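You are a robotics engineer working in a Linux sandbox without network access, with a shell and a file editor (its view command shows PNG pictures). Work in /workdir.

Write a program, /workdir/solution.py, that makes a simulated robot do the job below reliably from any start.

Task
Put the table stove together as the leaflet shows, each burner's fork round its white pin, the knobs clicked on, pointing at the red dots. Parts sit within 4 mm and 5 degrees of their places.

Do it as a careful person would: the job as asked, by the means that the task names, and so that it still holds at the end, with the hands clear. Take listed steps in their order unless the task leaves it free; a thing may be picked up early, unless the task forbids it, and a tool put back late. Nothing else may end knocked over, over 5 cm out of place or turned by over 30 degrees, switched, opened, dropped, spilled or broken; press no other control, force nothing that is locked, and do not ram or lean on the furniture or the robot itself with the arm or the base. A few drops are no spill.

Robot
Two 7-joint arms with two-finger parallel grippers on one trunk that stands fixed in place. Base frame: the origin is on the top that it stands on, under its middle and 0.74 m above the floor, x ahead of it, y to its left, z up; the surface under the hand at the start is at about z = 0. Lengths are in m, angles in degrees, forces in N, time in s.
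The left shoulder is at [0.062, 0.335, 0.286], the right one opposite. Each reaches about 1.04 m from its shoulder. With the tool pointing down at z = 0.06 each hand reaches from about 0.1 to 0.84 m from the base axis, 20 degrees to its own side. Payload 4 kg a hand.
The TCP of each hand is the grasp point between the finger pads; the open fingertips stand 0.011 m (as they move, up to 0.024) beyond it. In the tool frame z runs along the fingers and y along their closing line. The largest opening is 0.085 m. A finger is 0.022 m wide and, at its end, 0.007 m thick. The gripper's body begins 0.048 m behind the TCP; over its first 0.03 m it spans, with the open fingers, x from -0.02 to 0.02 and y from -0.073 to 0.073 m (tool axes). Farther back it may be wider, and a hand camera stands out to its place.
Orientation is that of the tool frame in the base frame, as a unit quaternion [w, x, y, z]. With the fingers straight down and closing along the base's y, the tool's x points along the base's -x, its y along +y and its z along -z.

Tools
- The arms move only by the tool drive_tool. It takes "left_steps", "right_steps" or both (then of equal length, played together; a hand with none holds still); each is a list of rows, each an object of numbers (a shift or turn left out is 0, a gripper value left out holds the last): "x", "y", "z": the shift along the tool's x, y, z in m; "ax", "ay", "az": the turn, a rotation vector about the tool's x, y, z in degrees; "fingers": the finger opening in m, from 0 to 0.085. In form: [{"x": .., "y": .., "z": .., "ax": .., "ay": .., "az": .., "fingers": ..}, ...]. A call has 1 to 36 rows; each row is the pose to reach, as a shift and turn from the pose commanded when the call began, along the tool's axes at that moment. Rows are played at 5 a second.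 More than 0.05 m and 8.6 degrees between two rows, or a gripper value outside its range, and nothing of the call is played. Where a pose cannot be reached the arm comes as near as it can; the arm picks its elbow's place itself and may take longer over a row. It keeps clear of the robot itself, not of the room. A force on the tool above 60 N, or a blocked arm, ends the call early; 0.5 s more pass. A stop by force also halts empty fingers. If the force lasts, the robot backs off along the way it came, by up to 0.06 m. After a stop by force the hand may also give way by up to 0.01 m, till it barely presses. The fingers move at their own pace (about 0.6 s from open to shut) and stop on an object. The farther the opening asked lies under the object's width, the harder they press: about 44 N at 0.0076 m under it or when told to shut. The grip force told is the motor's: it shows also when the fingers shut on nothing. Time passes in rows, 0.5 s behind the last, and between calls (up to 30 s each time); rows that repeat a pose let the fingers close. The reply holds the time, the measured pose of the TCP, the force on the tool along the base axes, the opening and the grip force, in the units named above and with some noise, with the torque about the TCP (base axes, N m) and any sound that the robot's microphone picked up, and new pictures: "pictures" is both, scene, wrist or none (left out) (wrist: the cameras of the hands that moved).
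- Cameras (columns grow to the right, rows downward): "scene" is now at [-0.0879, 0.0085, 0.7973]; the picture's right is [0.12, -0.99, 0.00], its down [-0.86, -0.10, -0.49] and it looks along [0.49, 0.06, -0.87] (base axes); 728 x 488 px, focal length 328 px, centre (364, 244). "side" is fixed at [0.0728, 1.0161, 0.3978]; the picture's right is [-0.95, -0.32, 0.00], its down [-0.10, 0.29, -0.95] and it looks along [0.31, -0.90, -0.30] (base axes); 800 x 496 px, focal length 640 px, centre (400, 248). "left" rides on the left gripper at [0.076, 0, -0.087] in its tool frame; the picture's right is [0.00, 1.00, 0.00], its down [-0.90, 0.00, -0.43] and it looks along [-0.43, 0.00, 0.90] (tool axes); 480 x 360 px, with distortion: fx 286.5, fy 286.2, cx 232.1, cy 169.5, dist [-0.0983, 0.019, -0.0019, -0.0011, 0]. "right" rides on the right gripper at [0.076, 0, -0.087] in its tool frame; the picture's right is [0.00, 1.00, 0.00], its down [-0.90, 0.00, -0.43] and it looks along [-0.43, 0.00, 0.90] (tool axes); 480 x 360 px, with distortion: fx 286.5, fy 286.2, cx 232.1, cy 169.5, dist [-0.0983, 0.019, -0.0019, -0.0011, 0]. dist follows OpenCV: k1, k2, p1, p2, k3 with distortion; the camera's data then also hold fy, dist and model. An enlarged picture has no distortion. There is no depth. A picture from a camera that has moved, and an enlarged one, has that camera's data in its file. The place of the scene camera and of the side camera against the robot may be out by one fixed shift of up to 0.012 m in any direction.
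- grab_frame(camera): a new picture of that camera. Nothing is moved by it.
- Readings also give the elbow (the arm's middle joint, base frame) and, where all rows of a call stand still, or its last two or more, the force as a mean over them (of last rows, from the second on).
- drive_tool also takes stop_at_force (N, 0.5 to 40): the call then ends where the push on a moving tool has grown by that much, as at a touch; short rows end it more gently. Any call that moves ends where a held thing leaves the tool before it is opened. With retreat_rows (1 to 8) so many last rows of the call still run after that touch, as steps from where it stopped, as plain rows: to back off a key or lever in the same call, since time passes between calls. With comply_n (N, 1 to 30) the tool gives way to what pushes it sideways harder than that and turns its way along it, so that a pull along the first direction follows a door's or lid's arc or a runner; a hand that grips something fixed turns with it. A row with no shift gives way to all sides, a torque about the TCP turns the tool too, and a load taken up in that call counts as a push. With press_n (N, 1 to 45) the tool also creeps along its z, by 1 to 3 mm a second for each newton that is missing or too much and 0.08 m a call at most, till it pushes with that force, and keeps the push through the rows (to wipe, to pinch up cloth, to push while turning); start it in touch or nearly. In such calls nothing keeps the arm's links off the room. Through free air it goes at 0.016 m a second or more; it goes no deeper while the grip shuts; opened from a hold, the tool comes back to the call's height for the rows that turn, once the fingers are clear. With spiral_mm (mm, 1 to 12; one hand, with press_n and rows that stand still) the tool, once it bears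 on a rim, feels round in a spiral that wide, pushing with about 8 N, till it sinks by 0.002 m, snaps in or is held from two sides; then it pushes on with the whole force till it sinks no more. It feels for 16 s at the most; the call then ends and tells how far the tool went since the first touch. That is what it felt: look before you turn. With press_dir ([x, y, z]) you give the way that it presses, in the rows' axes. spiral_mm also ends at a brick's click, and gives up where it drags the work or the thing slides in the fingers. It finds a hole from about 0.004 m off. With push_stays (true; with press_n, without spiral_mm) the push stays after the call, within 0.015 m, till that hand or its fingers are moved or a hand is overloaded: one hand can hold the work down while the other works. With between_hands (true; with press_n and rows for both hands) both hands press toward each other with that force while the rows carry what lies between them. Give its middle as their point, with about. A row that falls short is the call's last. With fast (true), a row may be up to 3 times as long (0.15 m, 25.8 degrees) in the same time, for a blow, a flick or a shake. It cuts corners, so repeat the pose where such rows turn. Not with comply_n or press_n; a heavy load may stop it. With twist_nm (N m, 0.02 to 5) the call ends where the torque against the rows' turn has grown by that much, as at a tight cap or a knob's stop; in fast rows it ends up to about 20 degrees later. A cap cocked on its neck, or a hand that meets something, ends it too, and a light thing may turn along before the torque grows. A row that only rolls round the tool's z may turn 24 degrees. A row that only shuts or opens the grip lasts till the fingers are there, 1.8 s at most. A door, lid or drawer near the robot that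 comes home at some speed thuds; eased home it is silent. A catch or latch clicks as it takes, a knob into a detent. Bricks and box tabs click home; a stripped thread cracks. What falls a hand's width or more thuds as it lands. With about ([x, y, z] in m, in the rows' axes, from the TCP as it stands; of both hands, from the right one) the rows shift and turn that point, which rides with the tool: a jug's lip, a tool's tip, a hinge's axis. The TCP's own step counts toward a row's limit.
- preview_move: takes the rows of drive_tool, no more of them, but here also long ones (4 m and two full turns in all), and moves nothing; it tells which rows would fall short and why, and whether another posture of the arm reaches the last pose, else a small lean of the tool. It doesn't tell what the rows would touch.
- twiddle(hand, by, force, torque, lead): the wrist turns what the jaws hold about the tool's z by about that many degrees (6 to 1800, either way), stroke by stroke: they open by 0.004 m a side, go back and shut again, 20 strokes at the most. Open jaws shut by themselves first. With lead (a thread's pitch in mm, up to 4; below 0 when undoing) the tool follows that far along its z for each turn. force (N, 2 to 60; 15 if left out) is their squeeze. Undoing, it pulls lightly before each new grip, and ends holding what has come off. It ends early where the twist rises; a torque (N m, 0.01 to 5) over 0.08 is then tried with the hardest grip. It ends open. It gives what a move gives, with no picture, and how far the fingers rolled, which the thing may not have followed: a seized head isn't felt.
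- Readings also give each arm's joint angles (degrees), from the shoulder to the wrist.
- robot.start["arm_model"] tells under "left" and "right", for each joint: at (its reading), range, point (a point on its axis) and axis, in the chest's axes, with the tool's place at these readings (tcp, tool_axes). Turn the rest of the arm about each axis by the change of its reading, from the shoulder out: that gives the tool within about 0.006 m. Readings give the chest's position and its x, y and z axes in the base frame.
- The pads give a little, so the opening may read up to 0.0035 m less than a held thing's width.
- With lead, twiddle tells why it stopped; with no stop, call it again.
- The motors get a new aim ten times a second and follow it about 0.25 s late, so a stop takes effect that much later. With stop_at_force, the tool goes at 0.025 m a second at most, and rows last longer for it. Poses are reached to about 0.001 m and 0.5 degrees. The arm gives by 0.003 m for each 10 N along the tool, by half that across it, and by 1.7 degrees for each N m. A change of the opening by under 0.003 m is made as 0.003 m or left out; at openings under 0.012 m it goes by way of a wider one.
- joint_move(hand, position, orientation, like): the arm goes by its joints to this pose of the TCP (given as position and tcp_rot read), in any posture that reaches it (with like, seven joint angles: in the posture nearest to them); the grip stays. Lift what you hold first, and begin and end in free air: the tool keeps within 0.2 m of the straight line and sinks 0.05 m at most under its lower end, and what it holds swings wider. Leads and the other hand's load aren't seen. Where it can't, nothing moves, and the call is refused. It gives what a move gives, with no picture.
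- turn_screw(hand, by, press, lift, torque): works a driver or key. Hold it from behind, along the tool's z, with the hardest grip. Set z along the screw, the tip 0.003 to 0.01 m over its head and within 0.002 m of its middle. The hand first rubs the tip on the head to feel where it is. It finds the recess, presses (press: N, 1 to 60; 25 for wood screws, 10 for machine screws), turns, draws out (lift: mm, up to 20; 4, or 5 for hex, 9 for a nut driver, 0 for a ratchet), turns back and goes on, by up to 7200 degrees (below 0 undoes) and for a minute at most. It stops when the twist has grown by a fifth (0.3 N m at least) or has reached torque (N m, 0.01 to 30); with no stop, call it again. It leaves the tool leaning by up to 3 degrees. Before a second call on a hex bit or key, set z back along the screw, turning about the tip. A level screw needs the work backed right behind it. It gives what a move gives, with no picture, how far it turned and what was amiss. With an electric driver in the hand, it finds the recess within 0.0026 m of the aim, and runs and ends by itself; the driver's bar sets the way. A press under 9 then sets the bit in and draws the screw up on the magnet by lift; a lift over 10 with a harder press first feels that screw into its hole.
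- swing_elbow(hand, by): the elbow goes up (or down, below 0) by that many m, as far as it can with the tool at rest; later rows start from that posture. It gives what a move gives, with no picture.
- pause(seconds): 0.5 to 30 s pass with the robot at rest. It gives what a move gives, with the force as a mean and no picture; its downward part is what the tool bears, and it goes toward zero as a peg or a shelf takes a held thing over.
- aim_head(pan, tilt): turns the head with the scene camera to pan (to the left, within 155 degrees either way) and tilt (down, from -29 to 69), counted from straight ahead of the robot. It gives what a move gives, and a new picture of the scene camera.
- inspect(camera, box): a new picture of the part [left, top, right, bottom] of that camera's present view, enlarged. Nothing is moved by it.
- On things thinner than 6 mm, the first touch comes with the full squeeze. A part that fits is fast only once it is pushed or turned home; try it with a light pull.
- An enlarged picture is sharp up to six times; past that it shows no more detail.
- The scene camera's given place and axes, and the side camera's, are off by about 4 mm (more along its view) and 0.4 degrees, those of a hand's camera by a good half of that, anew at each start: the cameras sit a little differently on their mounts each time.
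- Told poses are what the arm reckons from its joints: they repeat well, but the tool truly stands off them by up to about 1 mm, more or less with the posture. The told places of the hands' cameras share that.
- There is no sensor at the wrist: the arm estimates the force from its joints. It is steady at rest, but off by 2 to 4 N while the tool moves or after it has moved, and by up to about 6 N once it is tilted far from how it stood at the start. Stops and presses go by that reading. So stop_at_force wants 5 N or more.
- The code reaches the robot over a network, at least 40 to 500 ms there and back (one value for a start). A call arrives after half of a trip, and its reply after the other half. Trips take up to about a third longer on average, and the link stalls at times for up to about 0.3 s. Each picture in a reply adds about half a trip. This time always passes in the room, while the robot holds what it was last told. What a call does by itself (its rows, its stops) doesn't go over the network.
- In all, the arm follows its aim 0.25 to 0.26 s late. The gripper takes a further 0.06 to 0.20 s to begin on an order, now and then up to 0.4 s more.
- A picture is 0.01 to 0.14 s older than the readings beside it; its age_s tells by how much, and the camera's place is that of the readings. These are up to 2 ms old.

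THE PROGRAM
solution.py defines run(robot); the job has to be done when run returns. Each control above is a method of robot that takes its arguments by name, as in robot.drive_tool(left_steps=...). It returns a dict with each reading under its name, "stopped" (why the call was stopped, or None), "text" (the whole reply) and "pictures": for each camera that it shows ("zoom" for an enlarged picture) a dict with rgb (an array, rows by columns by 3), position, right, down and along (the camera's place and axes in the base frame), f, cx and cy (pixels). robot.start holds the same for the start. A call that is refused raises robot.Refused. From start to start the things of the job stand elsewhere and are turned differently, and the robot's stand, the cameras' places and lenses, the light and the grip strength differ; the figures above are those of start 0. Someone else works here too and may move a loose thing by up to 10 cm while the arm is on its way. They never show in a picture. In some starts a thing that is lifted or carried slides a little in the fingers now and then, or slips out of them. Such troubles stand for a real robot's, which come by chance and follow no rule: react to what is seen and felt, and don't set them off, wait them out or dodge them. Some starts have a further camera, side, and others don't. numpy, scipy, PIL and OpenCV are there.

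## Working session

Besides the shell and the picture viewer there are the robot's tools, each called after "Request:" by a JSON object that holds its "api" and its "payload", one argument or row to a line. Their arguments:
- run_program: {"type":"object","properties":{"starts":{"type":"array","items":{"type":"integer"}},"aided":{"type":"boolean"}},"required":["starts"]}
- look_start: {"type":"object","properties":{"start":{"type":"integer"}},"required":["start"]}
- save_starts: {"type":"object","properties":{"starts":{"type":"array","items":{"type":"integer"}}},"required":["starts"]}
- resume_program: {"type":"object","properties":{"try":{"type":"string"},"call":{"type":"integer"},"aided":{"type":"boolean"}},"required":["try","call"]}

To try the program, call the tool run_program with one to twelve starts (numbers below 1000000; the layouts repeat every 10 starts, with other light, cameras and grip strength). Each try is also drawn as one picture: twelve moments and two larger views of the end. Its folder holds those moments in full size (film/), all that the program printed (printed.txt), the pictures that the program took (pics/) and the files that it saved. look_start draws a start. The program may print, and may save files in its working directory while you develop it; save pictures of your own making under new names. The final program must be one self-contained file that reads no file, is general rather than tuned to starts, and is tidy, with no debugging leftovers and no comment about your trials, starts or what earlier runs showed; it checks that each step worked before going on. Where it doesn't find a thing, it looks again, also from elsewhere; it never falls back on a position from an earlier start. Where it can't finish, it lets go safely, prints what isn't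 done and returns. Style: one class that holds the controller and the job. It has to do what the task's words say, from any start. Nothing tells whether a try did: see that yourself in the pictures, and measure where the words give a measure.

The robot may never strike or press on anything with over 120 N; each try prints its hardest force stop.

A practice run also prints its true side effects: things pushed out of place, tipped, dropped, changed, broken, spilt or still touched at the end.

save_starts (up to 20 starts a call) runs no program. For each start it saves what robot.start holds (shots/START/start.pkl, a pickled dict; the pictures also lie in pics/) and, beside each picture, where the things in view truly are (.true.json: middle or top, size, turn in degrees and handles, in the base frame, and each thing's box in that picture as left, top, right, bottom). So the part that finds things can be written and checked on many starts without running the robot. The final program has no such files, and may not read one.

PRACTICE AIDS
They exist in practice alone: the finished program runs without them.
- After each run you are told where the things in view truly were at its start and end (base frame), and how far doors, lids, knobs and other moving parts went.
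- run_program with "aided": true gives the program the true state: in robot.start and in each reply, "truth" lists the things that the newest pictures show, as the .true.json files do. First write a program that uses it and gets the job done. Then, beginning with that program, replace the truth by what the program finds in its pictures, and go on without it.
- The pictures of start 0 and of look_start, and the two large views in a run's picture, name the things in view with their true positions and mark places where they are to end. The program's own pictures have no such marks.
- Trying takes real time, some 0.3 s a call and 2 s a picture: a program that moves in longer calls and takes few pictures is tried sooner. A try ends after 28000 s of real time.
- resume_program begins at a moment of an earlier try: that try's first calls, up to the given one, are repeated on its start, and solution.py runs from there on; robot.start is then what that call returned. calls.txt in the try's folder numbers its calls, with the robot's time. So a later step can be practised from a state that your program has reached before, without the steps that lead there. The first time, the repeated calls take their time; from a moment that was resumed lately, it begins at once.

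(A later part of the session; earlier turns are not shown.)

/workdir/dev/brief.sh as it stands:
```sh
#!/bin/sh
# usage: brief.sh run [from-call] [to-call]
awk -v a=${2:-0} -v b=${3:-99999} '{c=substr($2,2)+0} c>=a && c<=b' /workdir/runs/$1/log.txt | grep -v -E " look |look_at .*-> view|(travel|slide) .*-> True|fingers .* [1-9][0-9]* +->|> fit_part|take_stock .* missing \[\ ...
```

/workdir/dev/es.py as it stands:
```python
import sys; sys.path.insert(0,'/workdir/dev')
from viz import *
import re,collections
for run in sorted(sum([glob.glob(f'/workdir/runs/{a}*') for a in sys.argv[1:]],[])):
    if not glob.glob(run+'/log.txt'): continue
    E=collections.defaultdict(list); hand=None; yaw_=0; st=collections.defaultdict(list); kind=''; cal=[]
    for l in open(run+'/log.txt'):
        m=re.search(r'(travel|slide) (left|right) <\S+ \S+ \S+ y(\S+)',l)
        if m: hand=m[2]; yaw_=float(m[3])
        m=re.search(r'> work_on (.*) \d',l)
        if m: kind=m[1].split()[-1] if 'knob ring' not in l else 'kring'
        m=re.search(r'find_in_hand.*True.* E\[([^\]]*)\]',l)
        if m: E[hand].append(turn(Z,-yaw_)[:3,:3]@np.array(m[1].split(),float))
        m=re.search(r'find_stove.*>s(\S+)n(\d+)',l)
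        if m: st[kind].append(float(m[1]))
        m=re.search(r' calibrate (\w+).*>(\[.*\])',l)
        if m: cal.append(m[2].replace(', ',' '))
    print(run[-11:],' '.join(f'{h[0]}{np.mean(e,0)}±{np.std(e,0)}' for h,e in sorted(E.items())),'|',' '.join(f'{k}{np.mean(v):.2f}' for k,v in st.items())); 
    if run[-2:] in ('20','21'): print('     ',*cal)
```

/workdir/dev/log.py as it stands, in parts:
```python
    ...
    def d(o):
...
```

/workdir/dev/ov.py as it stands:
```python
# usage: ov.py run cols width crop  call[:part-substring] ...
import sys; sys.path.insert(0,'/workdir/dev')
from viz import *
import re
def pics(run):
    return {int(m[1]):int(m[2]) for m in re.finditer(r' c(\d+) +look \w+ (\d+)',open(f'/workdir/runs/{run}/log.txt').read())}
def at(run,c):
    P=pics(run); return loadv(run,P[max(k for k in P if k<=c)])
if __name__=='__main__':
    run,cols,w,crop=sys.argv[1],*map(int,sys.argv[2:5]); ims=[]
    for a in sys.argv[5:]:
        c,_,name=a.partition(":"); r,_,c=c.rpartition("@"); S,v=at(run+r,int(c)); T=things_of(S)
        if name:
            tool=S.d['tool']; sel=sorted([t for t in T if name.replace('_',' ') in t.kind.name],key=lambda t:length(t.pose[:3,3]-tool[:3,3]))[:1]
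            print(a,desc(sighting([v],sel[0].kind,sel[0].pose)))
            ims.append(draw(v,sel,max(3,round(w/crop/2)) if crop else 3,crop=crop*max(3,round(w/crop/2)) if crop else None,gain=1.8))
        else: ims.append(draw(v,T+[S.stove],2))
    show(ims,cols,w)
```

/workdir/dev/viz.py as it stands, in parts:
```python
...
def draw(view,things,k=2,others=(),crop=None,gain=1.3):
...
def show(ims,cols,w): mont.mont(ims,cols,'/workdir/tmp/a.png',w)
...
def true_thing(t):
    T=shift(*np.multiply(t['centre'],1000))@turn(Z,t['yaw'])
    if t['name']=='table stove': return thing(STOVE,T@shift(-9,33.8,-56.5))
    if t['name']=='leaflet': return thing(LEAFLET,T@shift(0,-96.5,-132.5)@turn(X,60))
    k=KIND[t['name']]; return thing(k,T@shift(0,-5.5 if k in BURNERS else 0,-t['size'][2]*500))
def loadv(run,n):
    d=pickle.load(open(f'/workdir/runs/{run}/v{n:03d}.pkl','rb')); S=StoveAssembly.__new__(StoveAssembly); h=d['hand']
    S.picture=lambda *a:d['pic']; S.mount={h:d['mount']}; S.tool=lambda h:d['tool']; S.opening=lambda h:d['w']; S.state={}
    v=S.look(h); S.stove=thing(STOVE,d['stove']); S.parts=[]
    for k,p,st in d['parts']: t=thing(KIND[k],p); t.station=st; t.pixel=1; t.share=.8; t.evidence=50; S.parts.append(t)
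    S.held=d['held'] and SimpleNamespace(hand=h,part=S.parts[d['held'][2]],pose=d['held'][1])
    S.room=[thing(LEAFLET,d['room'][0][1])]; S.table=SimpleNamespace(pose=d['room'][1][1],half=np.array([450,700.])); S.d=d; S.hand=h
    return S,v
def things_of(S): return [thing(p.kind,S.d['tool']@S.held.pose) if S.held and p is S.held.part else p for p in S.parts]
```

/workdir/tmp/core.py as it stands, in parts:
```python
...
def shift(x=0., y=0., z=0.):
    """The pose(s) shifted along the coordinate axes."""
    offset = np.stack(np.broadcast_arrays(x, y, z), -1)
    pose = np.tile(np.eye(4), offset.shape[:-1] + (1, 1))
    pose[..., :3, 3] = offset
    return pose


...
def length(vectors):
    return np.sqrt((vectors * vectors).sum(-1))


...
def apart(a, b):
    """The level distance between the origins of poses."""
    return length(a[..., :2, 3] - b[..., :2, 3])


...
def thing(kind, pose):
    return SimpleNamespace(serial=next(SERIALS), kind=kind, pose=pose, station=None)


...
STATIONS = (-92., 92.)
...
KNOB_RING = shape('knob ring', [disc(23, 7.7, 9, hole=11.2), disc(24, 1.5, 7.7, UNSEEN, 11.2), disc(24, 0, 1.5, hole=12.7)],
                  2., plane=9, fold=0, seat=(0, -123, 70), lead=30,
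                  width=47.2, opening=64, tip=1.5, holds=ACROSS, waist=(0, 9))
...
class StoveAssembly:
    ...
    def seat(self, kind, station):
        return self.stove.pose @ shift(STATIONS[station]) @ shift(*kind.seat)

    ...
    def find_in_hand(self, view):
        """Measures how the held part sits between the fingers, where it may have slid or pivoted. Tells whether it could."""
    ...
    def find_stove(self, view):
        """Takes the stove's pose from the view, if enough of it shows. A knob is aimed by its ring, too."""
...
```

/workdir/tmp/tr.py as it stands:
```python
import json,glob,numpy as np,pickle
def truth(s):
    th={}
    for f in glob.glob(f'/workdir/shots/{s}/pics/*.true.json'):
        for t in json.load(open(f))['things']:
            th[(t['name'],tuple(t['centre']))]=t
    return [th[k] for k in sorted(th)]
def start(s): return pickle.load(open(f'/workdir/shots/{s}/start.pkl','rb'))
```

Request:
{"api": "run_program", "payload": {
  "starts": [20,22,36,37,38,39],
  "aided": true
}}

```text
start 20: the program ran to its end; ended at 1178 s after 488 calls; force stops 0; side effects: none; picture: runs/018_start20/film.png
truly, at the start (base frame, m): table stove middle [0.329, -0.001, 0.057], turned 6.0 degrees; drip pan middle [0.231, 0.308, 0.008], turned -85.0 degrees; large burner middle [0.277, 0.467, 0.016], turned 70.0 degrees; large flame ring middle [0.225, 0.195, 0.01], turned 0.0 degrees; large burner cap middle [0.654, 0.468, 0.008], turned 35.0 degrees; pan support middle [0.458, 0.378, 0.037], turned -94.0 degrees; knob ring middle [0.406, 0.2, 0.005], turned -119.0 degrees; drip pan middle [0.281, -0.242, 0.008], turned -83.0 degrees; small burner middle [0.316, -0.397, 0.016], turned 77.0 degrees; small flame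 ring middle [0.164, -0.405, 0.01], turned -90.0 degrees; small burner cap middle [0.574, -0.46, 0.008], turned -75.0 degrees; pan support middle [0.582, -0.305, 0.037], turned 3.0 degrees; knob ring middle [0.402, -0.315, 0.005], turned -83.0 degrees; gas knob middle [0.195, 0.47, 0.014], turned -130.0 degrees; gas knob middle [0.39, -0.452, 0.014], turned 48.0 degrees; leaflet middle [0.685, 0.049, 0.133], turned -92.0 degrees
truly, at the end (base frame, m): table stove middle [0.329, -0.001, 0.057], turned 6.0 degrees; drip pan middle [0.408, 0.043, 0.078], turned 146.0 degrees; large burner middle [0.225, 0.027, 0.092], turned 5.0 degrees; large flame ring middle [0.226, 0.022, 0.11], turned 6.0 degrees; large burner cap middle [0.226, 0.023, 0.12], turned -45.0 degrees; pan support middle [0.409, 0.043, 0.107], turned -84.0 degrees; knob ring middle [0.239, -0.1, 0.075], turned 133.0 degrees; drip pan middle [0.225, 0.022, 0.078], turned -106.0 degrees; small burner middle [0.407, 0.048, 0.092], turned 6.0 degrees; small flame ring middle [0.408, 0.043, 0.11], turned -168.0 degrees; small burner cap middle [0.408, 0.044, 0.12], turned -8.0 degrees; pan support middle [0.225, 0.022, 0.107], turned 6.0 degrees; knob ring middle [0.422, -0.079, 0.075], turned -77.0 degrees; gas knob middle [0.421, -0.079, 0.093], turned 6.0 degrees; gas knob middle [0.239, -0.1, 0.093], turned 6.0 degrees
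The stove is put together.
real 800 pics 128

start 22: the program ran to its end; ended at 742 s after 395 calls; force stops 0; side effects: none; picture: runs/018_start22/film.png
truly, at the start (base frame, m): table stove middle [0.318, -0.049, 0.057], turned -180.0 degrees; drip pan middle [0.223, 0.314, 0.008], turned -25.0 degrees; large burner middle [0.206, 0.486, 0.016], turned -155.0 degrees; large flame ring middle [0.459, 0.39, 0.01], turned 69.0 degrees; large burner cap middle [0.635, 0.355, 0.008], turned 147.0 degrees; pan support middle [0.484, 0.194, 0.037], turned 103.0 degrees; knob ring middle [0.65, 0.537, 0.005], turned 147.0 degrees; drip pan middle [0.197, -0.288, 0.008], turned 86.0 degrees; small burner middle [0.126, -0.439, 0.016], turned 160.0 degrees; small flame ring middle [0.424, -0.498, 0.01], turned 118.0 degrees; small burner cap middle [0.405, -0.427, 0.008], turned 90.0 degrees; pan support middle [0.494, -0.301, 0.037], turned -93.0 degrees; knob ring middle [0.646, -0.475, 0.005], turned -76.0 degrees; gas knob middle [0.436, 0.545, 0.014], turned 32.0 degrees; gas knob middle [0.322, -0.412, 0.014], turned -111.0 degrees; leaflet middle [0.705, -0.027, 0.133], turned -89.0 degrees
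truly, at the end (base frame, m): table stove middle [0.318, -0.049, 0.057], turned -180.0 degrees; drip pan middle [0.235, -0.084, 0.078], turned 6.0 degrees; large burner middle [0.419, -0.089, 0.092], turned 177.0 degrees; large flame ring middle [0.42, -0.083, 0.11], turned 8.0 degrees; large burner cap middle [0.421, -0.082, 0.12], turned 87.0 degrees; pan support middle [0.235, -0.083, 0.107], turned -90.0 degrees; knob ring middle [0.235, 0.039, 0.075], turned 73.0 degrees; drip pan middle [0.419, -0.084, 0.078], turned -139.0 degrees; small burner middle [0.235, -0.09, 0.092], turned -179.0 degrees; small flame ring middle [0.235, -0.084, 0.11], turned -152.0 degrees; small burner cap middle [0.235, -0.084, 0.12], turned -179.0 degrees; pan support middle [0.419, -0.084, 0.107], turned -90.0 degrees; knob ring middle [0.419, 0.04, 0.075], turned -1.0 degrees; gas knob middle [0.419, 0.039, 0.093], turned -180.0 degrees; gas knob middle [0.235, 0.039, 0.093], turned -180.0 degrees
The stove is put together.
real 574 pics 108

start 36: the program ran to its end; ended at 1102 s after 504 calls; force stops 0; side effects: none; picture: runs/018_start36/film.png
truly, at the start (base frame, m): table stove middle [0.316, -0.276, 0.057], turned -93.0 degrees; drip pan middle [0.2, 0.034, 0.008], turned 62.0 degrees; large burner middle [0.039, 0.126, 0.016], turned 150.0 degrees; large flame ring middle [0.057, -0.115, 0.01], turned 131.0 degrees; large burner cap middle [0.286, 0.276, 0.008], turned 107.0 degrees; pan support middle [0.592, 0.15, 0.037], turned -122.0 degrees; knob ring middle [0.339, 0.178, 0.005], turned -54.0 degrees; drip pan middle [0.249, -0.572, 0.008], turned -84.0 degrees; small burner middle [0.13, -0.701, 0.016], turned 174.0 degrees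; small flame ring middle [0.366, -0.836, 0.01], turned 153.0 degrees; small burner cap middle [0.229, -0.826, 0.008], turned -75.0 degrees; pan support middle [0.533, -0.645, 0.037], turned -170.0 degrees; knob ring middle [0.564, -0.793, 0.005], turned -116.0 degrees; gas knob middle [0.155, 0.204, 0.014], turned -14.0 degrees; gas knob middle [0.246, -0.72, 0.014], turned 95.0 degrees; leaflet middle [0.606, -0.272, 0.133], turned -91.0 degrees
truly, at the end (base frame, m): table stove middle [0.316, -0.276, 0.057], turned -93.0 degrees; drip pan middle [0.357, -0.178, 0.078], turned -15.0 degrees; large burner middle [0.362, -0.177, 0.092], turned -93.0 degrees; large flame ring middle [0.356, -0.177, 0.11], turned 173.0 degrees; large burner cap middle [0.357, -0.177, 0.12], turned 60.0 degrees; pan support middle [0.347, -0.362, 0.107], turned 87.0 degrees; knob ring middle [0.232, -0.171, 0.075], turned 49.0 degrees; drip pan middle [0.347, -0.361, 0.078], turned -41.0 degrees; small burner middle [0.353, -0.36, 0.092], turned -93.0 degrees; small flame ring middle [0.348, -0.36, 0.11], turned -150.0 degrees; small burner cap middle [0.349, -0.36, 0.12], turned -3.0 degrees; pan support middle [0.356, -0.176, 0.107], turned -3.0 degrees; knob ring middle [0.223, -0.355, 0.075], turned 129.0 degrees; gas knob middle [0.224, -0.355, 0.093], turned -93.0 degrees; gas knob middle [0.233, -0.171, 0.093], turned -94.0 degrees
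The stove is put together.
real 801 pics 135

start 37: the program ran to its end; ended at 970 s after 454 calls; force stops 0; side effects: none; picture: runs/018_start37/film.png
truly, at the start (base frame, m): table stove middle [0.254, -0.296, 0.057], turned 93.0 degrees; drip pan middle [0.188, 0.041, 0.008], turned 40.0 degrees; large burner middle [0.095, 0.185, 0.016], turned -67.0 degrees; large flame ring middle [0.606, 0.115, 0.01], turned -8.0 degrees; large burner cap middle [0.371, 0.261, 0.008], turned 150.0 degrees; pan support middle [0.387, 0.021, 0.037], turned -100.0 degrees; knob ring middle [0.439, 0.18, 0.005], turned 170.0 degrees; drip pan middle [0.062, -0.603, 0.008], turned 160.0 degrees; small burner middle [0.261, -0.739, 0.016], turned 18.0 degrees; small flame ring middle [0.257, -0.593, 0.01], turned -34.0 degrees; small burner cap middle [0.476, -0.789, 0.008], turned 114.0 degrees; pan support middle [0.416, -0.618, 0.037], turned 173.0 degrees; knob ring middle [0.454, -0.879, 0.005], turned -129.0 degrees; gas knob middle [0.175, 0.189, 0.014], turned 111.0 degrees; gas knob middle [0.269, -0.844, 0.014], turned 165.0 degrees; leaflet middle [0.634, -0.305, 0.133], turned -88.0 degrees
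truly, at the end (base frame, m): table stove middle [0.254, -0.296, 0.057], turned 93.0 degrees; drip pan middle [0.224, -0.398, 0.078], turned 72.0 degrees; large burner middle [0.218, -0.398, 0.092], turned 92.0 degrees; large flame ring middle [0.224, -0.398, 0.11], turned 54.0 degrees; large burner cap middle [0.223, -0.398, 0.12], turned 137.0 degrees; pan support middle [0.225, -0.398, 0.107], turned 93.0 degrees; knob ring middle [0.347, -0.392, 0.075], turned 113.0 degrees; drip pan middle [0.215, -0.214, 0.078], turned 176.0 degrees; small burner middle [0.21, -0.215, 0.092], turned 93.0 degrees; small flame ring middle [0.215, -0.215, 0.11], turned -2.0 degrees; small burner cap middle [0.216, -0.215, 0.12], turned 120.0 degrees; pan support middle [0.216, -0.215, 0.107], turned -178.0 degrees; knob ring middle [0.339, -0.208, 0.075], turned -53.0 degrees; gas knob middle [0.347, -0.393, 0.093], turned 93.0 degrees; gas knob middle [0.339, -0.209, 0.093], turned 93.0 degrees
The stove is put together.
real 1064 pics 124

start 38: the program ran to its end; ended at 660 s after 390 calls; force stops 0; side effects: none; picture: runs/018_start38/film.png
truly, at the start (base frame, m): table stove middle [0.353, -0.069, 0.057], turned -89.0 degrees; drip pan middle [0.096, 0.172, 0.008], turned -169.0 degrees; large burner middle [0.174, 0.441, 0.016], turned 64.0 degrees; large flame ring middle [0.383, 0.536, 0.01], turned -87.0 degrees; large burner cap middle [0.468, 0.421, 0.008], turned -88.0 degrees; pan support middle [0.486, 0.277, 0.037], turned 84.0 degrees; knob ring middle [0.283, 0.349, 0.005], turned -26.0 degrees; drip pan middle [0.383, -0.368, 0.008], turned -78.0 degrees; small burner middle [0.135, -0.516, 0.016], turned 83.0 degrees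; small flame ring middle [0.181, -0.379, 0.01], turned 9.0 degrees; small burner cap middle [0.392, -0.571, 0.008], turned -180.0 degrees; pan support middle [0.608, -0.381, 0.037], turned 145.0 degrees; knob ring middle [0.525, -0.604, 0.005], turned 173.0 degrees; gas knob middle [0.258, 0.427, 0.014], turned -10.0 degrees; gas knob middle [0.24, -0.549, 0.014], turned -137.0 degrees; leaflet middle [0.71, -0.005, 0.133], turned -89.0 degrees
truly, at the end (base frame, m): table stove middle [0.353, -0.069, 0.057], turned -89.0 degrees; drip pan middle [0.39, -0.151, 0.078], turned -77.0 degrees; large burner middle [0.394, 0.033, 0.092], turned -89.0 degrees; large flame ring middle [0.389, 0.033, 0.11], turned -160.0 degrees; large burner cap middle [0.389, 0.032, 0.12], turned -133.0 degrees; pan support middle [0.39, -0.152, 0.107], turned -89.0 degrees; knob ring middle [0.266, -0.152, 0.075], turned -134.0 degrees; drip pan middle [0.387, 0.032, 0.078], turned 118.0 degrees; small burner middle [0.395, -0.152, 0.092], turned -89.0 degrees; small flame ring middle [0.389, -0.152, 0.11], turned -64.0 degrees; small burner cap middle [0.39, -0.153, 0.12], turned -119.0 degrees; pan support middle [0.387, 0.033, 0.107], turned -89.0 degrees; knob ring middle [0.265, 0.031, 0.075], turned -127.0 degrees; gas knob middle [0.266, -0.152, 0.093], turned -89.0 degrees; gas knob middle [0.264, 0.032, 0.093], turned -90.0 degrees
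The stove is put together.
real 535 pics 110

start 39: the program ran to its end; ended at 745 s after 406 calls; force stops 0; side effects: none; picture: runs/018_start39/film.png
truly, at the start (base frame, m): table stove middle [0.295, -0.242, 0.057], turned -90.0 degrees; drip pan middle [0.193, 0.072, 0.008], turned -55.0 degrees; large burner middle [0.027, 0.202, 0.016], turned 157.0 degrees; large flame ring middle [0.25, 0.226, 0.01], turned 165.0 degrees; large burner cap middle [0.529, 0.095, 0.008], turned 76.0 degrees; pan support middle [0.379, 0.09, 0.037], turned 2.0 degrees; knob ring middle [0.389, 0.282, 0.005], turned 149.0 degrees; drip pan middle [0.044, -0.505, 0.008], turned 85.0 degrees; small burner middle [0.02, -0.727, 0.016], turned 14.0 degrees; small flame ring middle [0.446, -0.673, 0.01], turned 9.0 degrees; small burner cap middle [0.262, -0.697, 0.008], turned 146.0 degrees; pan support middle [0.351, -0.536, 0.037], turned -90.0 degrees; knob ring middle [0.497, -0.516, 0.005], turned 13.0 degrees; gas knob middle [0.22, 0.374, 0.014], turned 162.0 degrees; gas knob middle [0.116, -0.826, 0.014], turned 148.0 degrees; leaflet middle [0.583, -0.232, 0.133], turned -91.0 degrees
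truly, at the end (base frame, m): table stove middle [0.295, -0.242, 0.057], turned -90.0 degrees; drip pan middle [0.33, -0.142, 0.078], turned -114.0 degrees; large burner middle [0.335, -0.141, 0.092], turned -90.0 degrees; large flame ring middle [0.33, -0.141, 0.11], turned 120.0 degrees; large burner cap middle [0.33, -0.141, 0.12], turned 62.0 degrees; pan support middle [0.331, -0.325, 0.107], turned 180.0 degrees; knob ring middle [0.207, -0.326, 0.075], turned 135.0 degrees; drip pan middle [0.33, -0.325, 0.078], turned 58.0 degrees; small burner middle [0.336, -0.325, 0.092], turned -89.0 degrees; small flame ring middle [0.329, -0.325, 0.11], turned 55.0 degrees; small burner cap middle [0.33, -0.326, 0.12], turned -153.0 degrees; pan support middle [0.33, -0.141, 0.107], turned -180.0 degrees; knob ring middle [0.207, -0.141, 0.075], turned -152.0 degrees; gas knob middle [0.207, -0.325, 0.093], turned -90.0 degrees; gas knob middle [0.207, -0.141, 0.093], turned -90.0 degrees
The stove is put together.
real 557 pics 111
```

```bash
cd /workdir; ls runs/018_start20 | grep -v '^v'; cat > dev/odd.sh <<'EOF'
#!/bin/sh
# usage: odd.sh runprefix   (only the unusual lines)
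for r in /workdir/runs/$1*; do echo "== ${r##*/}"; grep -E -e "-> False|lose|fallen_part|put_aside|blocker|REFUSED|Error|!!|jump|OFF" $r/log.txt | grep -v -E "stop_at_force|heard: snap|find_in_hand.*True.*change\[ ?-?[01]\.[0-9]* +-?[01]\.[0-9]* +-?[01]\.[0-9]* ?\]|^ *[0-9]+ c[0-9]+ +lose " | sed -E 's/ view//; s/ +/ /g; s/^ ?[0-9]+ //; s/(measure [a-z]+) .* -> /\1 -> /; s/(pick|plan) ([a-z ]+)<[^>]*>[^ ]*/\1 \2/' | cut -c1-${2:-170}; done
EOF
chmod +x dev/odd.sh; dev/odd.sh 018; python3 dev/es.py 018
```

```text
calls.txt
film
film.png
log.txt
pics
printed.txt
solution.py
== 018_start20
c136 measure large -> False large burner<283.3 462.9 0.0 y69.8 t0.0>s0.00n186
c137 pick large burner 0 -> False 
c139 pick large burner 0 -> False 
c232 !! drive_tool ['stopped in row 4 (left hand): the held thing left the tool; the commanded pose is now the measured one']
c233 > lose large burner cap<653.2 468.1 90.0 y0.2 t0.5>s0.93n70 True
c249 fallen_part 3 large burner cap [655. 477. 0.] 115 -> large burner cap<657.9 494.4 0.0 y120.8 t0.0>s0.83n335 T0 E[-1.1 0.4 -0.1] tt0/0
c264 fallen_part 6 large burner cap [658. 494. 8.] 15 -> large burner cap<657.8 494.3 0.0 y-166.3 t0.0>s0.82n662 T0 E[-1.2 0.3 -0.1] tt0/0
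== 018_start22
== 018_start36
c322 lower <225.4 -355.5 95.1 y-32.7 t16.1> True -> False 
c326 set_down stove<352.7 -269.9 -0.0 y-92.8 t0.0>s0.92n225 array(24, 4, 4) -> False 
c335 > lose knob ring<340.0 -27.5 0.0 y0.0 t0.0>s0.85n107 True
c351 fallen_part 3 knob ring [340. -33. 0.] 115 -> knob ring<341.7 -24.9 0.0 y-37.2 t0.0>s0.75n576 T0 E[ 0.7 -0.9 -0.5] tt0/0
c366 fallen_part 6 knob ring [342. -25. 4.] 15 -> knob ring<341.7 -24.9 0.0 y-172.5 t0.0>s0.75n1221 T0 E[ 0.7 -0.9 -0.5] tt0/0
c366 put_aside -> None 
== 018_start37
c113 !! drive_tool ['stopped in row 4 (right hand): the held thing left the tool; the commanded pose is now the measured one']
c114 > lose small burner<262.2 -744.3 90.5 y18.3 t0.2>s0.99n141 True
c130 fallen_part 3 small burner [ 267. -754. 0.] 115 -> small burner<255.4 -810.8 30.5 y-6.5 t2.7>s0.74n502 T177 E[-1. 0.1 -1.7]dy-0 tt177/177
c145 fallen_part 6 small burner [ 256. -811. 15.] 15 -> small burner<255.4 -810.7 30.5 y-6.4 t2.7>s0.74n999 T177 E[-1. 0.2 -1.8]dy-0 tt177/177
c155 set_down ns array(373, 18, 2, 4, 4) -> False 
c155 set_down ns array(373, 18, 2, 4, 4) -> False 
c155 set_down ns array(373, 18, 2, 4, 4) -> False 
c155 set_down ns array(373, 18, 2, 4, 4) -> False 
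c155 set_down ns array(373, 18, 2, 4, 4) -> False 
c160 travel right <-34.9 189.0 127.0 y25.4 t76.6> -> False err[ 482.3 -497.6 29.6] 120.5 q[ 36 59 -4 84 -39 99 153] F[-1.9, -0.9, -1.8] w41.6
c160 travel right <-35.2 119.0 127.0 y25.4 t76.6> -> False err[ 482.6 -427.6 29.6] 120.5 q[ 36 59 -4 84 -39 99 153] F[-1.9, -0.9, -1.8] w41.6
c160 set_down ns array(373, 18, 2, 4, 4) -> False 
c161 !! joint_move ['heard: thud', 'stopped (right hand): the held thing left the tool; the commanded pose is now the measured one']
c162 > lose small burner<449.5 -304.7 244.4 y3.2 t77.2>s0.73n113 True
c178 fallen_part 3 small burner [ 444. -329. 0.] 115 -> small burner<516.3 -340.3 0.0 y106.5 t0.0>s0.77n658 T0 E[ 0. 0.1 -0.5]dy0 tt0/0
c193 fallen_part 6 small burner [ 516. -340. 16.] 15 -> small burner<516.2 -340.3 0.0 y106.2 t0.0>s0.83n1340 T0 E[-0. 0.2 -0.5]dy0 tt0/0
c198 measure small -> False small burner<513.6 -338.1 0.0 y105.7 t0.0>s0.06n161
c199 pick small burner 1 -> False 
c201 pick small burner 1 -> False 
c309 travel right <263.6 -396.4 202.9 y2.3 t0.3> -> False err[130.5 456.8 -26.4] 78.0 q[ 48 34 2 84 -2 62 -30] F[1.2, 1.9, -3.9] w4.8
== 018_start38
== 018_start39
018_start20 l[-0.8  0.1  0.2]±[0.8 0.4 0.5] r[-0.3 -0.1 -0. ]±[0.5 0.3 0.5] | pan0.80 burner0.72 ring0.77 cap0.74 support0.79 kring0.86 knob0.72
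      [0.99 -1.29 -0.2 0.15 -0.15 -0.08] [-0.28 0.2 -1.92 -0.12 -0.02 -0.04]
018_start22 l[-0.9 -0.1  0.1]±[0.5 0.5 0.6] r[-0.3  0.3  0.2]±[0.6 0.6 0.5] | pan0.74 burner0.75 ring0.78 cap0.78 support0.85 kring0.81 knob0.67
018_start36 l[ 0.1 -0.2 -0.1]±[0.5 0.5 0.3] r[-1.7 -0.5 -0.2]±[0.7 0.5 0.7] | pan0.71 burner0.69 ring0.76 cap0.68 support0.75 kring0.79 knob0.66
018_start37 r[0.3 0.2 0. ]±[0.5 0.4 0.5] | pan0.88 burner0.73 ring0.78 cap0.77 support0.78 kring0.89 knob0.81
018_start38 l[ 0.3 -0.3 -0.1]±[0.6 0.2 0.5] r[ 0.2 -0.5 -0. ]±[0.8 0.7 0.5] | pan0.77 burner0.76 ring0.75 cap0.67 support0.71 kring0.87 knob0.65
018_start39 l[-0.4 -0.2 -0.3]±[0.3 0.3 0.3] r[ 0.4  0.1 -0.1]±[0.6 0.5 0.5] | pan0.80 burner0.74 ring0.72 cap0.73 support0.79 kring0.88 knob0.71
```

```bash
cd /workdir; dev/brief.sh 018_start37 145 163; dev/brief.sh 018_start37 195 203;  dev/brief.sh 018_start37 307 318; dev/brief.sh 018_start36 312 327; dev/brief.sh 018_start20 133 142
```

```text
c145 fallen_part 6 small burner [ 256. -811. 15.] 15 -> small burner<255.4 -810.7 30.5 y-6.4 t2.7>s0.74n999 T177 E[-1. 0.2 -1.8]dy-0 tt177/177
c145 find_fallen small burner array(3,) -> None 
c145 lose small burner<262.2 -744.3 90.5 y18.3 t0.2>s0.99n141 True -> None 
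c145 carry small burner<262.2 -744.3 90.5 y18.3 t0.2>s0.99n141 1 -> None 
c145 work_on small burner 1 -> None 
c145 > work_on small burner 1
c145 plan small burner 1 -> plan right c20.0 lean148 w42 stNone spotNone 
c145 > carry small burner<255.4 -810.7 30.5 y-6.4 t2.7>s0.74n999 1
c145 plan small burner 1 -> plan right c20.0 lean148 w42 stNone spotNone 
c146 fingers right 56.0 -> None w56.3
c148 measure small -> True small burner<255.6 -810.1 30.5 y-6.0 t2.7>s0.70n134
c148 plan small burner 1 -> plan right c19.6 lean148 w42 stNone spotNone 
c150 measure small -> True small burner<255.4 -810.4 30.5 y1.4 t2.7>s0.73n113
c153 fingers right 0 -> None w41.6
c154 find_in_hand -> True s0.57 change[ 0.5 -0.3 -0.5][-0.5 2.1 -0.4] E[ 0.3 0. -0.9]dy4 tt177/175 OFF
c155 pick small burner 1 -> True 
c155 set_down ns array(373, 18, 2, 4, 4) -> False 
c155 set_down ns array(373, 18, 2, 4, 4) -> False 
c155 set_down ns array(373, 18, 2, 4, 4) -> False 
c155 set_down ns array(373, 18, 2, 4, 4) -> False 
c155 set_down ns array(373, 18, 2, 4, 4) -> False 
c159 find_in_hand -> True s0.71 change[-0.1 0.3 -0.1][-0.1 -3.7 1.9] E[-0. -0.9 -0.7]dy-3 tt76/77 OFF
c160 travel right <-34.9 189.0 127.0 y25.4 t76.6> -> False err[ 482.3 -497.6 29.6] 120.5 q[ 36 59 -4 84 -39 99 153] F[-1.9, -0.9, -1.8] w41.6
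c160 travel right <-35.2 119.0 127.0 y25.4 t76.6> -> False err[ 482.6 -427.6 29.6] 120.5 q[ 36 59 -4 84 -39 99 153] F[-1.9, -0.9, -1.8] w41.6
c160 set_down ns array(373, 18, 2, 4, 4) -> False 
c161 !! joint_move ['heard: thud', 'stopped (right hand): the held thing left the tool; the commanded pose is now the measured one']
c162 > lose small burner<449.5 -304.7 244.4 y3.2 t77.2>s0.73n113 True
c196 measure small -> True small burner<516.3 -340.3 0.0 y105.7 t0.0>s0.84n161
c196 plan small burner 1 -> plan right c2.8 lean-0 w42 stNone spot<590.2 10.0 0.0 y-90.0 t0.0> 
c198 measure small -> False small burner<513.6 -338.1 0.0 y105.7 t0.0>s0.06n161
c199 pick small burner 1 -> False 
c199 carry small burner<516.3 -340.3 0.0 y105.7 t0.0>s0.84n161 1 -> None 
c199 work_on small burner 1 -> None 
c199 > work_on small burner 1
c199 plan small burner 1 -> plan right c2.8 lean-0 w42 stNone spot<590.2 10.0 0.0 y-90.0 t0.0> 
c199 > carry small burner<516.3 -340.3 0.0 y105.7 t0.0>s0.84n161 1
c199 plan small burner 1 -> plan right c2.8 lean-0 w42 stNone spot<590.2 10.0 0.0 y-90.0 t0.0> 
c201 pick small burner 1 -> False 
c201 carry small burner<516.3 -340.3 0.0 y105.7 t0.0>s0.84n161 1 -> None 
c201 work_on small burner 1 -> None 
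c201 > work_on small burner 1
c201 plan small burner 1 -> plan right c1.5 lean-8 w42 st1 spotNone 
c201 > carry small burner<476.8 -294.6 0.0 y107.2 t0.0>s0.91n161 1
c201 plan small burner 1 -> plan right c1.5 lean-8 w42 st1 spotNone 
c203 measure small -> True small burner<476.7 -294.4 0.0 y107.7 t0.0>s0.97n147
c203 plan small burner 1 -> plan right c1.4 lean-8 w42 st1 spotNone 
c307 fingers right 0 -> None w4.8
c308 find_in_hand -> True s0.93 change[0.7 0.2 0.5][-0.2 0.3 -0.1] E[ 0.4 0. -0.3]dy0 tt0/0
c309 pick pan support 0 -> True 
c309 travel right <263.6 -396.4 202.9 y2.3 t0.3> -> False err[130.5 456.8 -26.4] 78.0 q[ 48 34 2 84 -2 62 -30] F[1.2, 1.9, -3.9] w4.8
c313 find_in_hand -> True s0.94 change[-1.7 -1.2 -0.2][ 0.3 -0. 0.4] E[0.2 0.5 0.3]dy-0 tt0/0
c313 find_stove -> None stove<220.2 -306.0 0.1 y92.5 t0.0>s0.74n81
c315 find_in_hand -> True s0.94 change[0.8 0.4 0.3][ 0. 0. -0.2] E[-0.4 -0.3 0.2]dy-0 tt0/0
c315 find_stove -> None stove<220.5 -306.4 0.1 y92.5 t0.0>s0.72n64
c316 slide right <225.9 -439.0 153.0 y-87.5 t0.3> {'stop_at_force': 7} -> False err[ 0.2 -0.1 4. ] 0.1 q[-29 -1 -5 140 0 40 53] F[-0.3, 0.5, -3.0] w4.8
c316 lower <225.9 -439.0 157.0 y-87.5 t0.3> True -> True 
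c314 fingers right 0 -> None w48.0
c315 find_in_hand -> True s0.91 change[-0.2 0.7 0. ][0.3 0.2 0.1] E[-0.4 -2.6 -0.3] tt0/0 OFF
c316 pick knob ring 1 -> True 
c319 find_in_hand -> True s0.62 change[ 0.8 0. -0.1][-0.1 -0.2 0. ] E[-1.5 0. -0.1] tt0/0
c319 find_stove -> None stove<351.8 -268.9 -0.0 y-92.7 t0.0>s0.41n44
c321 find_in_hand -> True s0.74 change[-0.1 -0.4 -0.1][-0.1 0.1 -0.1] E[-2. 0.4 -0.2] tt0/0
c321 find_stove -> None stove<352.5 -267.7 -0.0 y-92.7 t0.0>s0.61n31
c322 slide right <225.4 -355.5 91.1 y-32.7 t16.1> {'stop_at_force': 7} -> False err[-1.1 1. 8.3] 0.3 q[-16 18 -1 140 7 39 10] F[-0.6, -1.8, -0.9] w47.6
c322 lower <225.4 -355.5 95.1 y-32.7 t16.1> True -> False 
c325 find_in_hand -> True s0.86 change[-1.3 0.7 0.5][ 0. -8.1 0.1] E[-2.5 -1.8 -0.5] tt8/8 OFF
c325 find_stove -> None stove<352.3 -270.7 -0.0 y-92.8 t0.0>s0.58n24
c326 set_down stove<352.7 -269.9 -0.0 y-92.8 t0.0>s0.92n225 array(24, 4, 4) -> False 
c134 measure large -> True large burner<282.3 463.9 0.0 y69.8 t0.0>s0.93n186
c134 plan large burner 0 -> plan left c1.1 lean-0 w54 st0 spotNone 
c136 measure large -> False large burner<283.3 462.9 0.0 y69.8 t0.0>s0.00n186
c137 pick large burner 0 -> False 
c137 carry large burner<282.3 463.9 0.0 y69.8 t0.0>s0.93n186 0 -> None 
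c137 work_on large burner 0 -> None 
c137 > work_on large burner 0
c137 plan large burner 0 -> plan left c1.1 lean-0 w54 st0 spotNone 
c137 > carry large burner<282.3 463.9 0.0 y69.8 t0.0>s0.93n186 0
c137 plan large burner 0 -> plan left c1.1 lean-0 w54 st0 spotNone 
c139 pick large burner 0 -> False 
c139 carry large burner<282.3 463.9 0.0 y69.8 t0.0>s0.93n186 0 -> None 
c139 work_on large burner 0 -> None 
c139 > work_on large burner 0
c139 plan large burner 0 -> plan left c0.7 lean-0 w54 st0 spotNone 
c139 > carry large burner<310.4 531.0 0.0 y61.6 t0.0>s0.95n186 0
c139 plan large burner 0 -> plan left c0.7 lean-0 w54 st0 spotNone 
c141 measure large -> True large burner<310.2 530.6 0.0 y62.2 t0.0>s0.92n186
c141 plan large burner 0 -> plan left c0.6 lean-0 w54 st0 spotNone 
```

```bash
cd /workdir; cat > tmp/kr.py <<'EOF'
import sys; sys.path.insert(0,'/workdir/dev')
from ov import *
ims=[]
for run in ('018_start36','018_start20','018_start38'):
    log=open(f'/workdir/runs/{run}/log.txt').read(); a=log.index('> work_on knob ring 1'); 
    ns=[int(m[1]) for m in re.finditer(r'look \w+ (\d+)\n[^\n]*find_in_hand[^\n]*\n[^\n]*find_stove',log[a:])][:2]
    for n in ns:
        S,v=loadv(run,n); ims.append(draw(v,[S.stove,thing(KNOB_RING,S.d['tool']@S.held.pose)],3,gain=1.)[:800,320:1120])
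show(ims[::2]+ims[1::2],3,640)
EOF
OMP_NUM_THREADS=1 python3 tmp/kr.py
```

```text
(no output)
```

View /workdir/tmp/a.png

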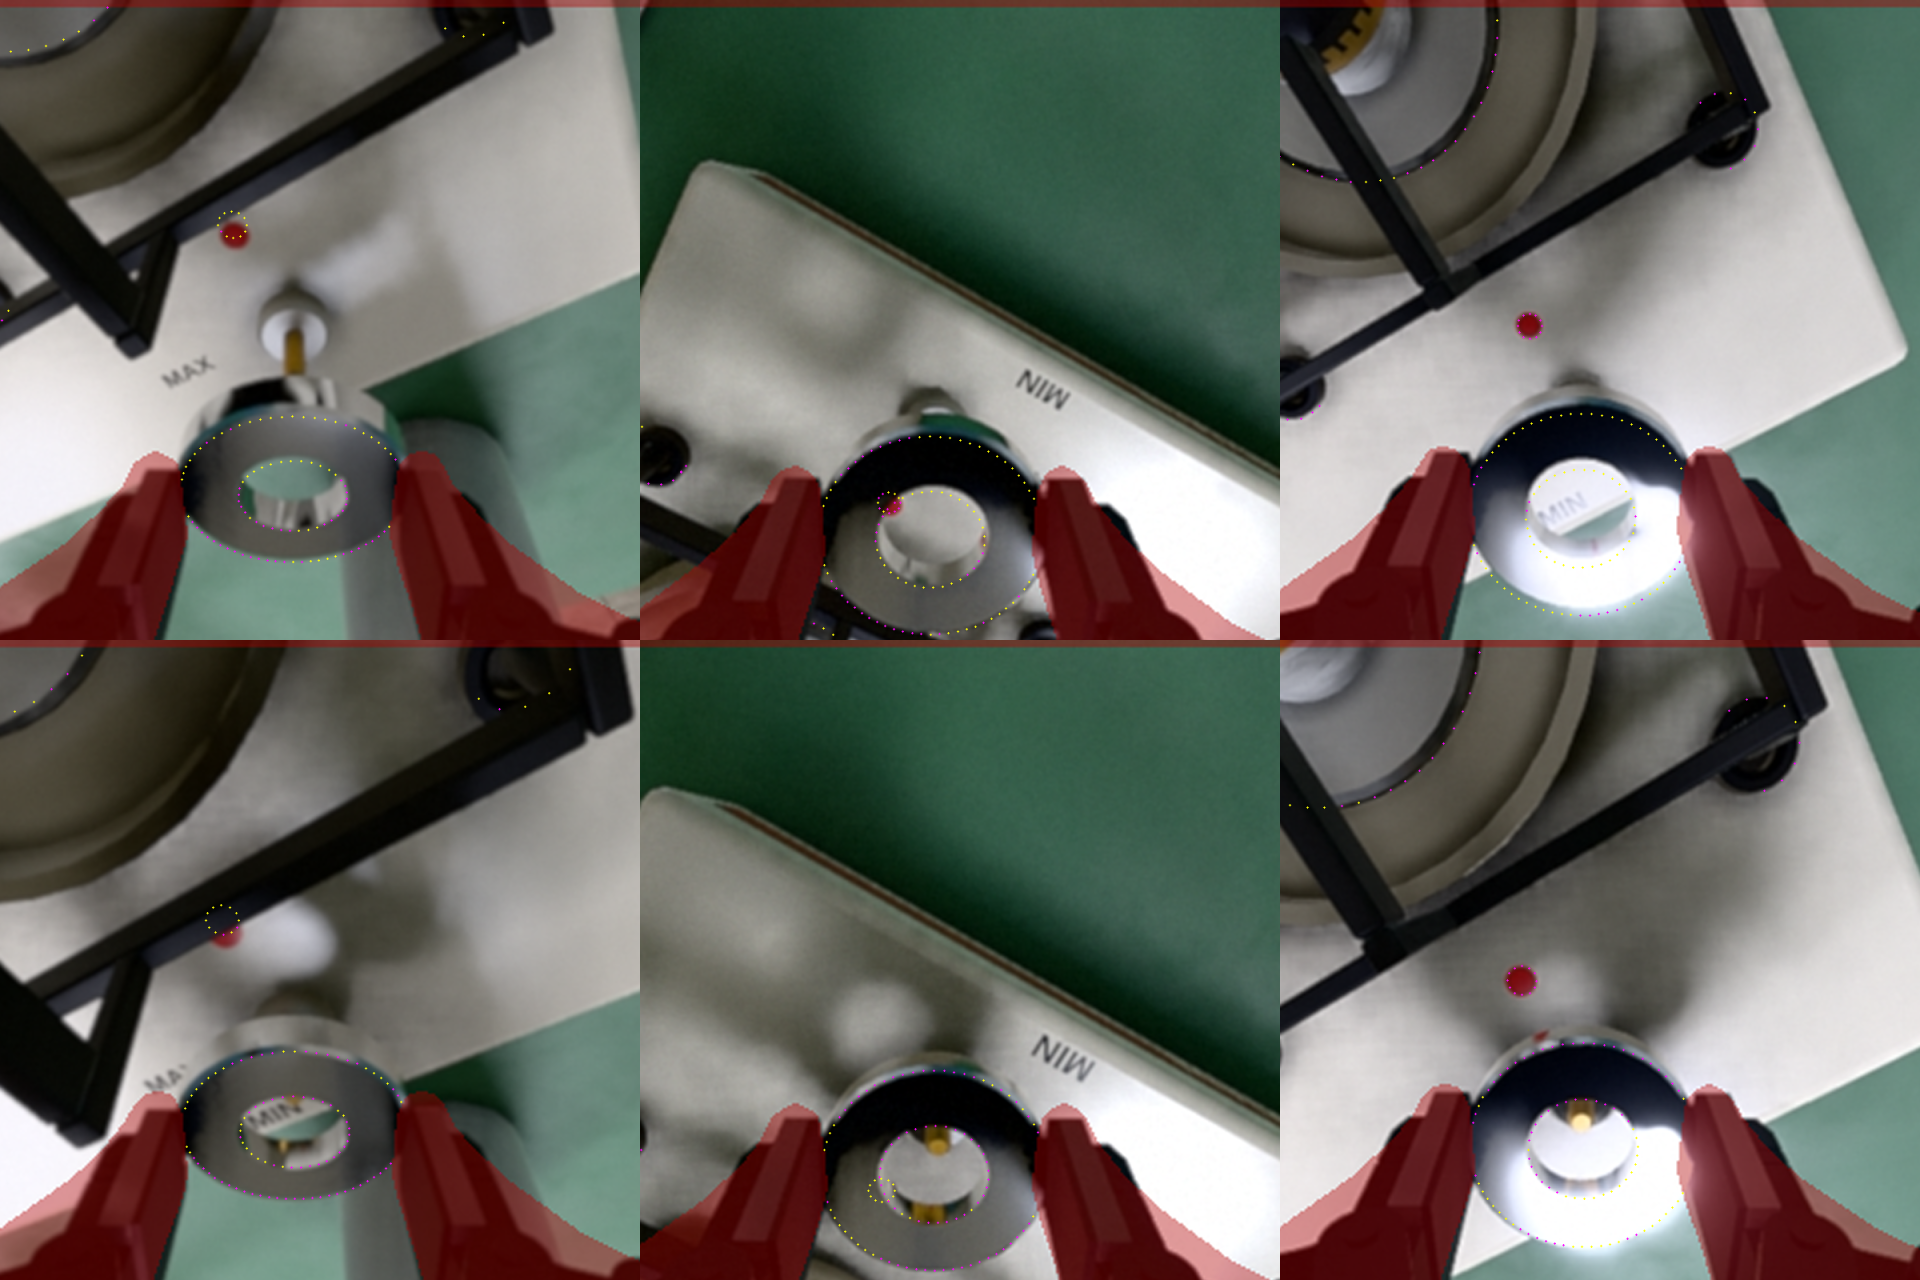

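```bash
cd /workdir; cat > tmp/fs.py <<'EOF'
# relative aiming error at the last look before lowering, replaying find_in_hand (cached) and find_stove
import sys; sys.path.insert(0,'/workdir/dev')
from ov import *
import collections,os
from tr import truth
R=collections.defaultdict(list)
for run in sorted(os.path.basename(p) for a in sys.argv[1:] for p in glob.glob(f'/workdir/runs/{a}*')):
    log=open(f'/workdir/runs/{run}/log.txt').read(); TS=[true_thing(t) for t in truth(int(run.split('start')[1])%10) if t['name']=='table stove'][0].pose
    seq=[]
    for m in re.finditer(r'look \w+ (\d+)\n[^\n]*find_in_hand[^\n]*E\[([^\]]*)\][^\n]*\n[^\n]*find_stove|  lower ',log):
        if m[1]: seq.append((int(m[1]),np.array(m[2].split(),float))); continue
        if not seq: continue
        pose=None; sh=[]
        for n,E in seq[-3:]:
            S,v=loadv(run,n); pose=S.stove.pose if pose is None else pose; S.stove.pose=pose; S.screens=lambda without=None:[S.stove]+[p for p in things_of(S)]
            S.find_stove(v); sh.append('u' if S.stove.pose is not pose else '-'); pose=S.stove.pose
        k=S.held.part.kind; st=int(np.argmin([apart(S.seat(k,i),S.d['tool']@S.held.pose) for i in (0,1)]))
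        e=E[:2]-(S.seat(k,st)-TS@shift(STATIONS[st])@shift(*k.seat))[:2,3]; R[k.name.replace('large ','').replace('small ','')].append(length(e)); seq=[]
        if length(e)>2.3: print(run[-7:],n,k.name,e,E,''.join(sh))
for k,e in R.items(): print(k,len(e),f'{np.mean(e):.2f} {np.percentile(e,90):.2f} {np.max(e):.2f}')
EOF
OMP_NUM_THREADS=1 python3 tmp/fs.py 018
```

```text
start20 80 small burner cap [-0.5 -2.8] [-0.9 -1.  -0.9] uu
start22 35 large burner [0.9 2.4] [-0.1  1.   0.7] uuu
start36 43 small burner [-2.4 -0.4] [-2.1 -0.3 -0.6] uu
start36 68 small burner cap [-2.7 -0.1] [-2.3 -0.3 -1.1] uu
start36 81 pan support [-2.3  1.4] [0.2 0.5 0.8] uu
start36 94 knob ring [-4.9  2. ] [-2.   0.4 -0.2] --
start36 95 knob ring [-5.4 -0.2] [-2.5 -1.8 -0.5] -
start36 122 gas knob [-2.3  0.4] [-2.7 -1.2 -2. ] uuu
start38 21 drip pan [-2.9  0.2] [ 0.2 -0.4 -0.7] uu
start38 34 large burner [-2.3 -0.7] [ 0.9 -0.7  0.3] uu
start38 47 large flame ring [-2.4 -0.3] [ 0.4 -0.9  0.3] uuu
start38 59 large burner cap [-3.4  0.6] [ 0.2 -0.9  0.4] uu
start38 71 pan support [-3.  -0.1] [ 0.8 -0.8 -0.2] uu
start38 84 knob ring [-2.7 -0.6] [ 0.4 -0.6  0. ] uu
start38 97 gas knob [-2.8 -0.7] [ 0.2 -1.4 -0.9] uu
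drip pan 12 1.26 1.76 2.95
burner 12 1.51 2.40 2.56
flame ring 12 1.20 2.17 2.42
burner cap 12 1.61 2.79 3.47
pan support 12 1.46 2.62 2.99
knob ring 14 1.90 4.54 5.37
gas knob 12 1.57 2.32 2.94
```

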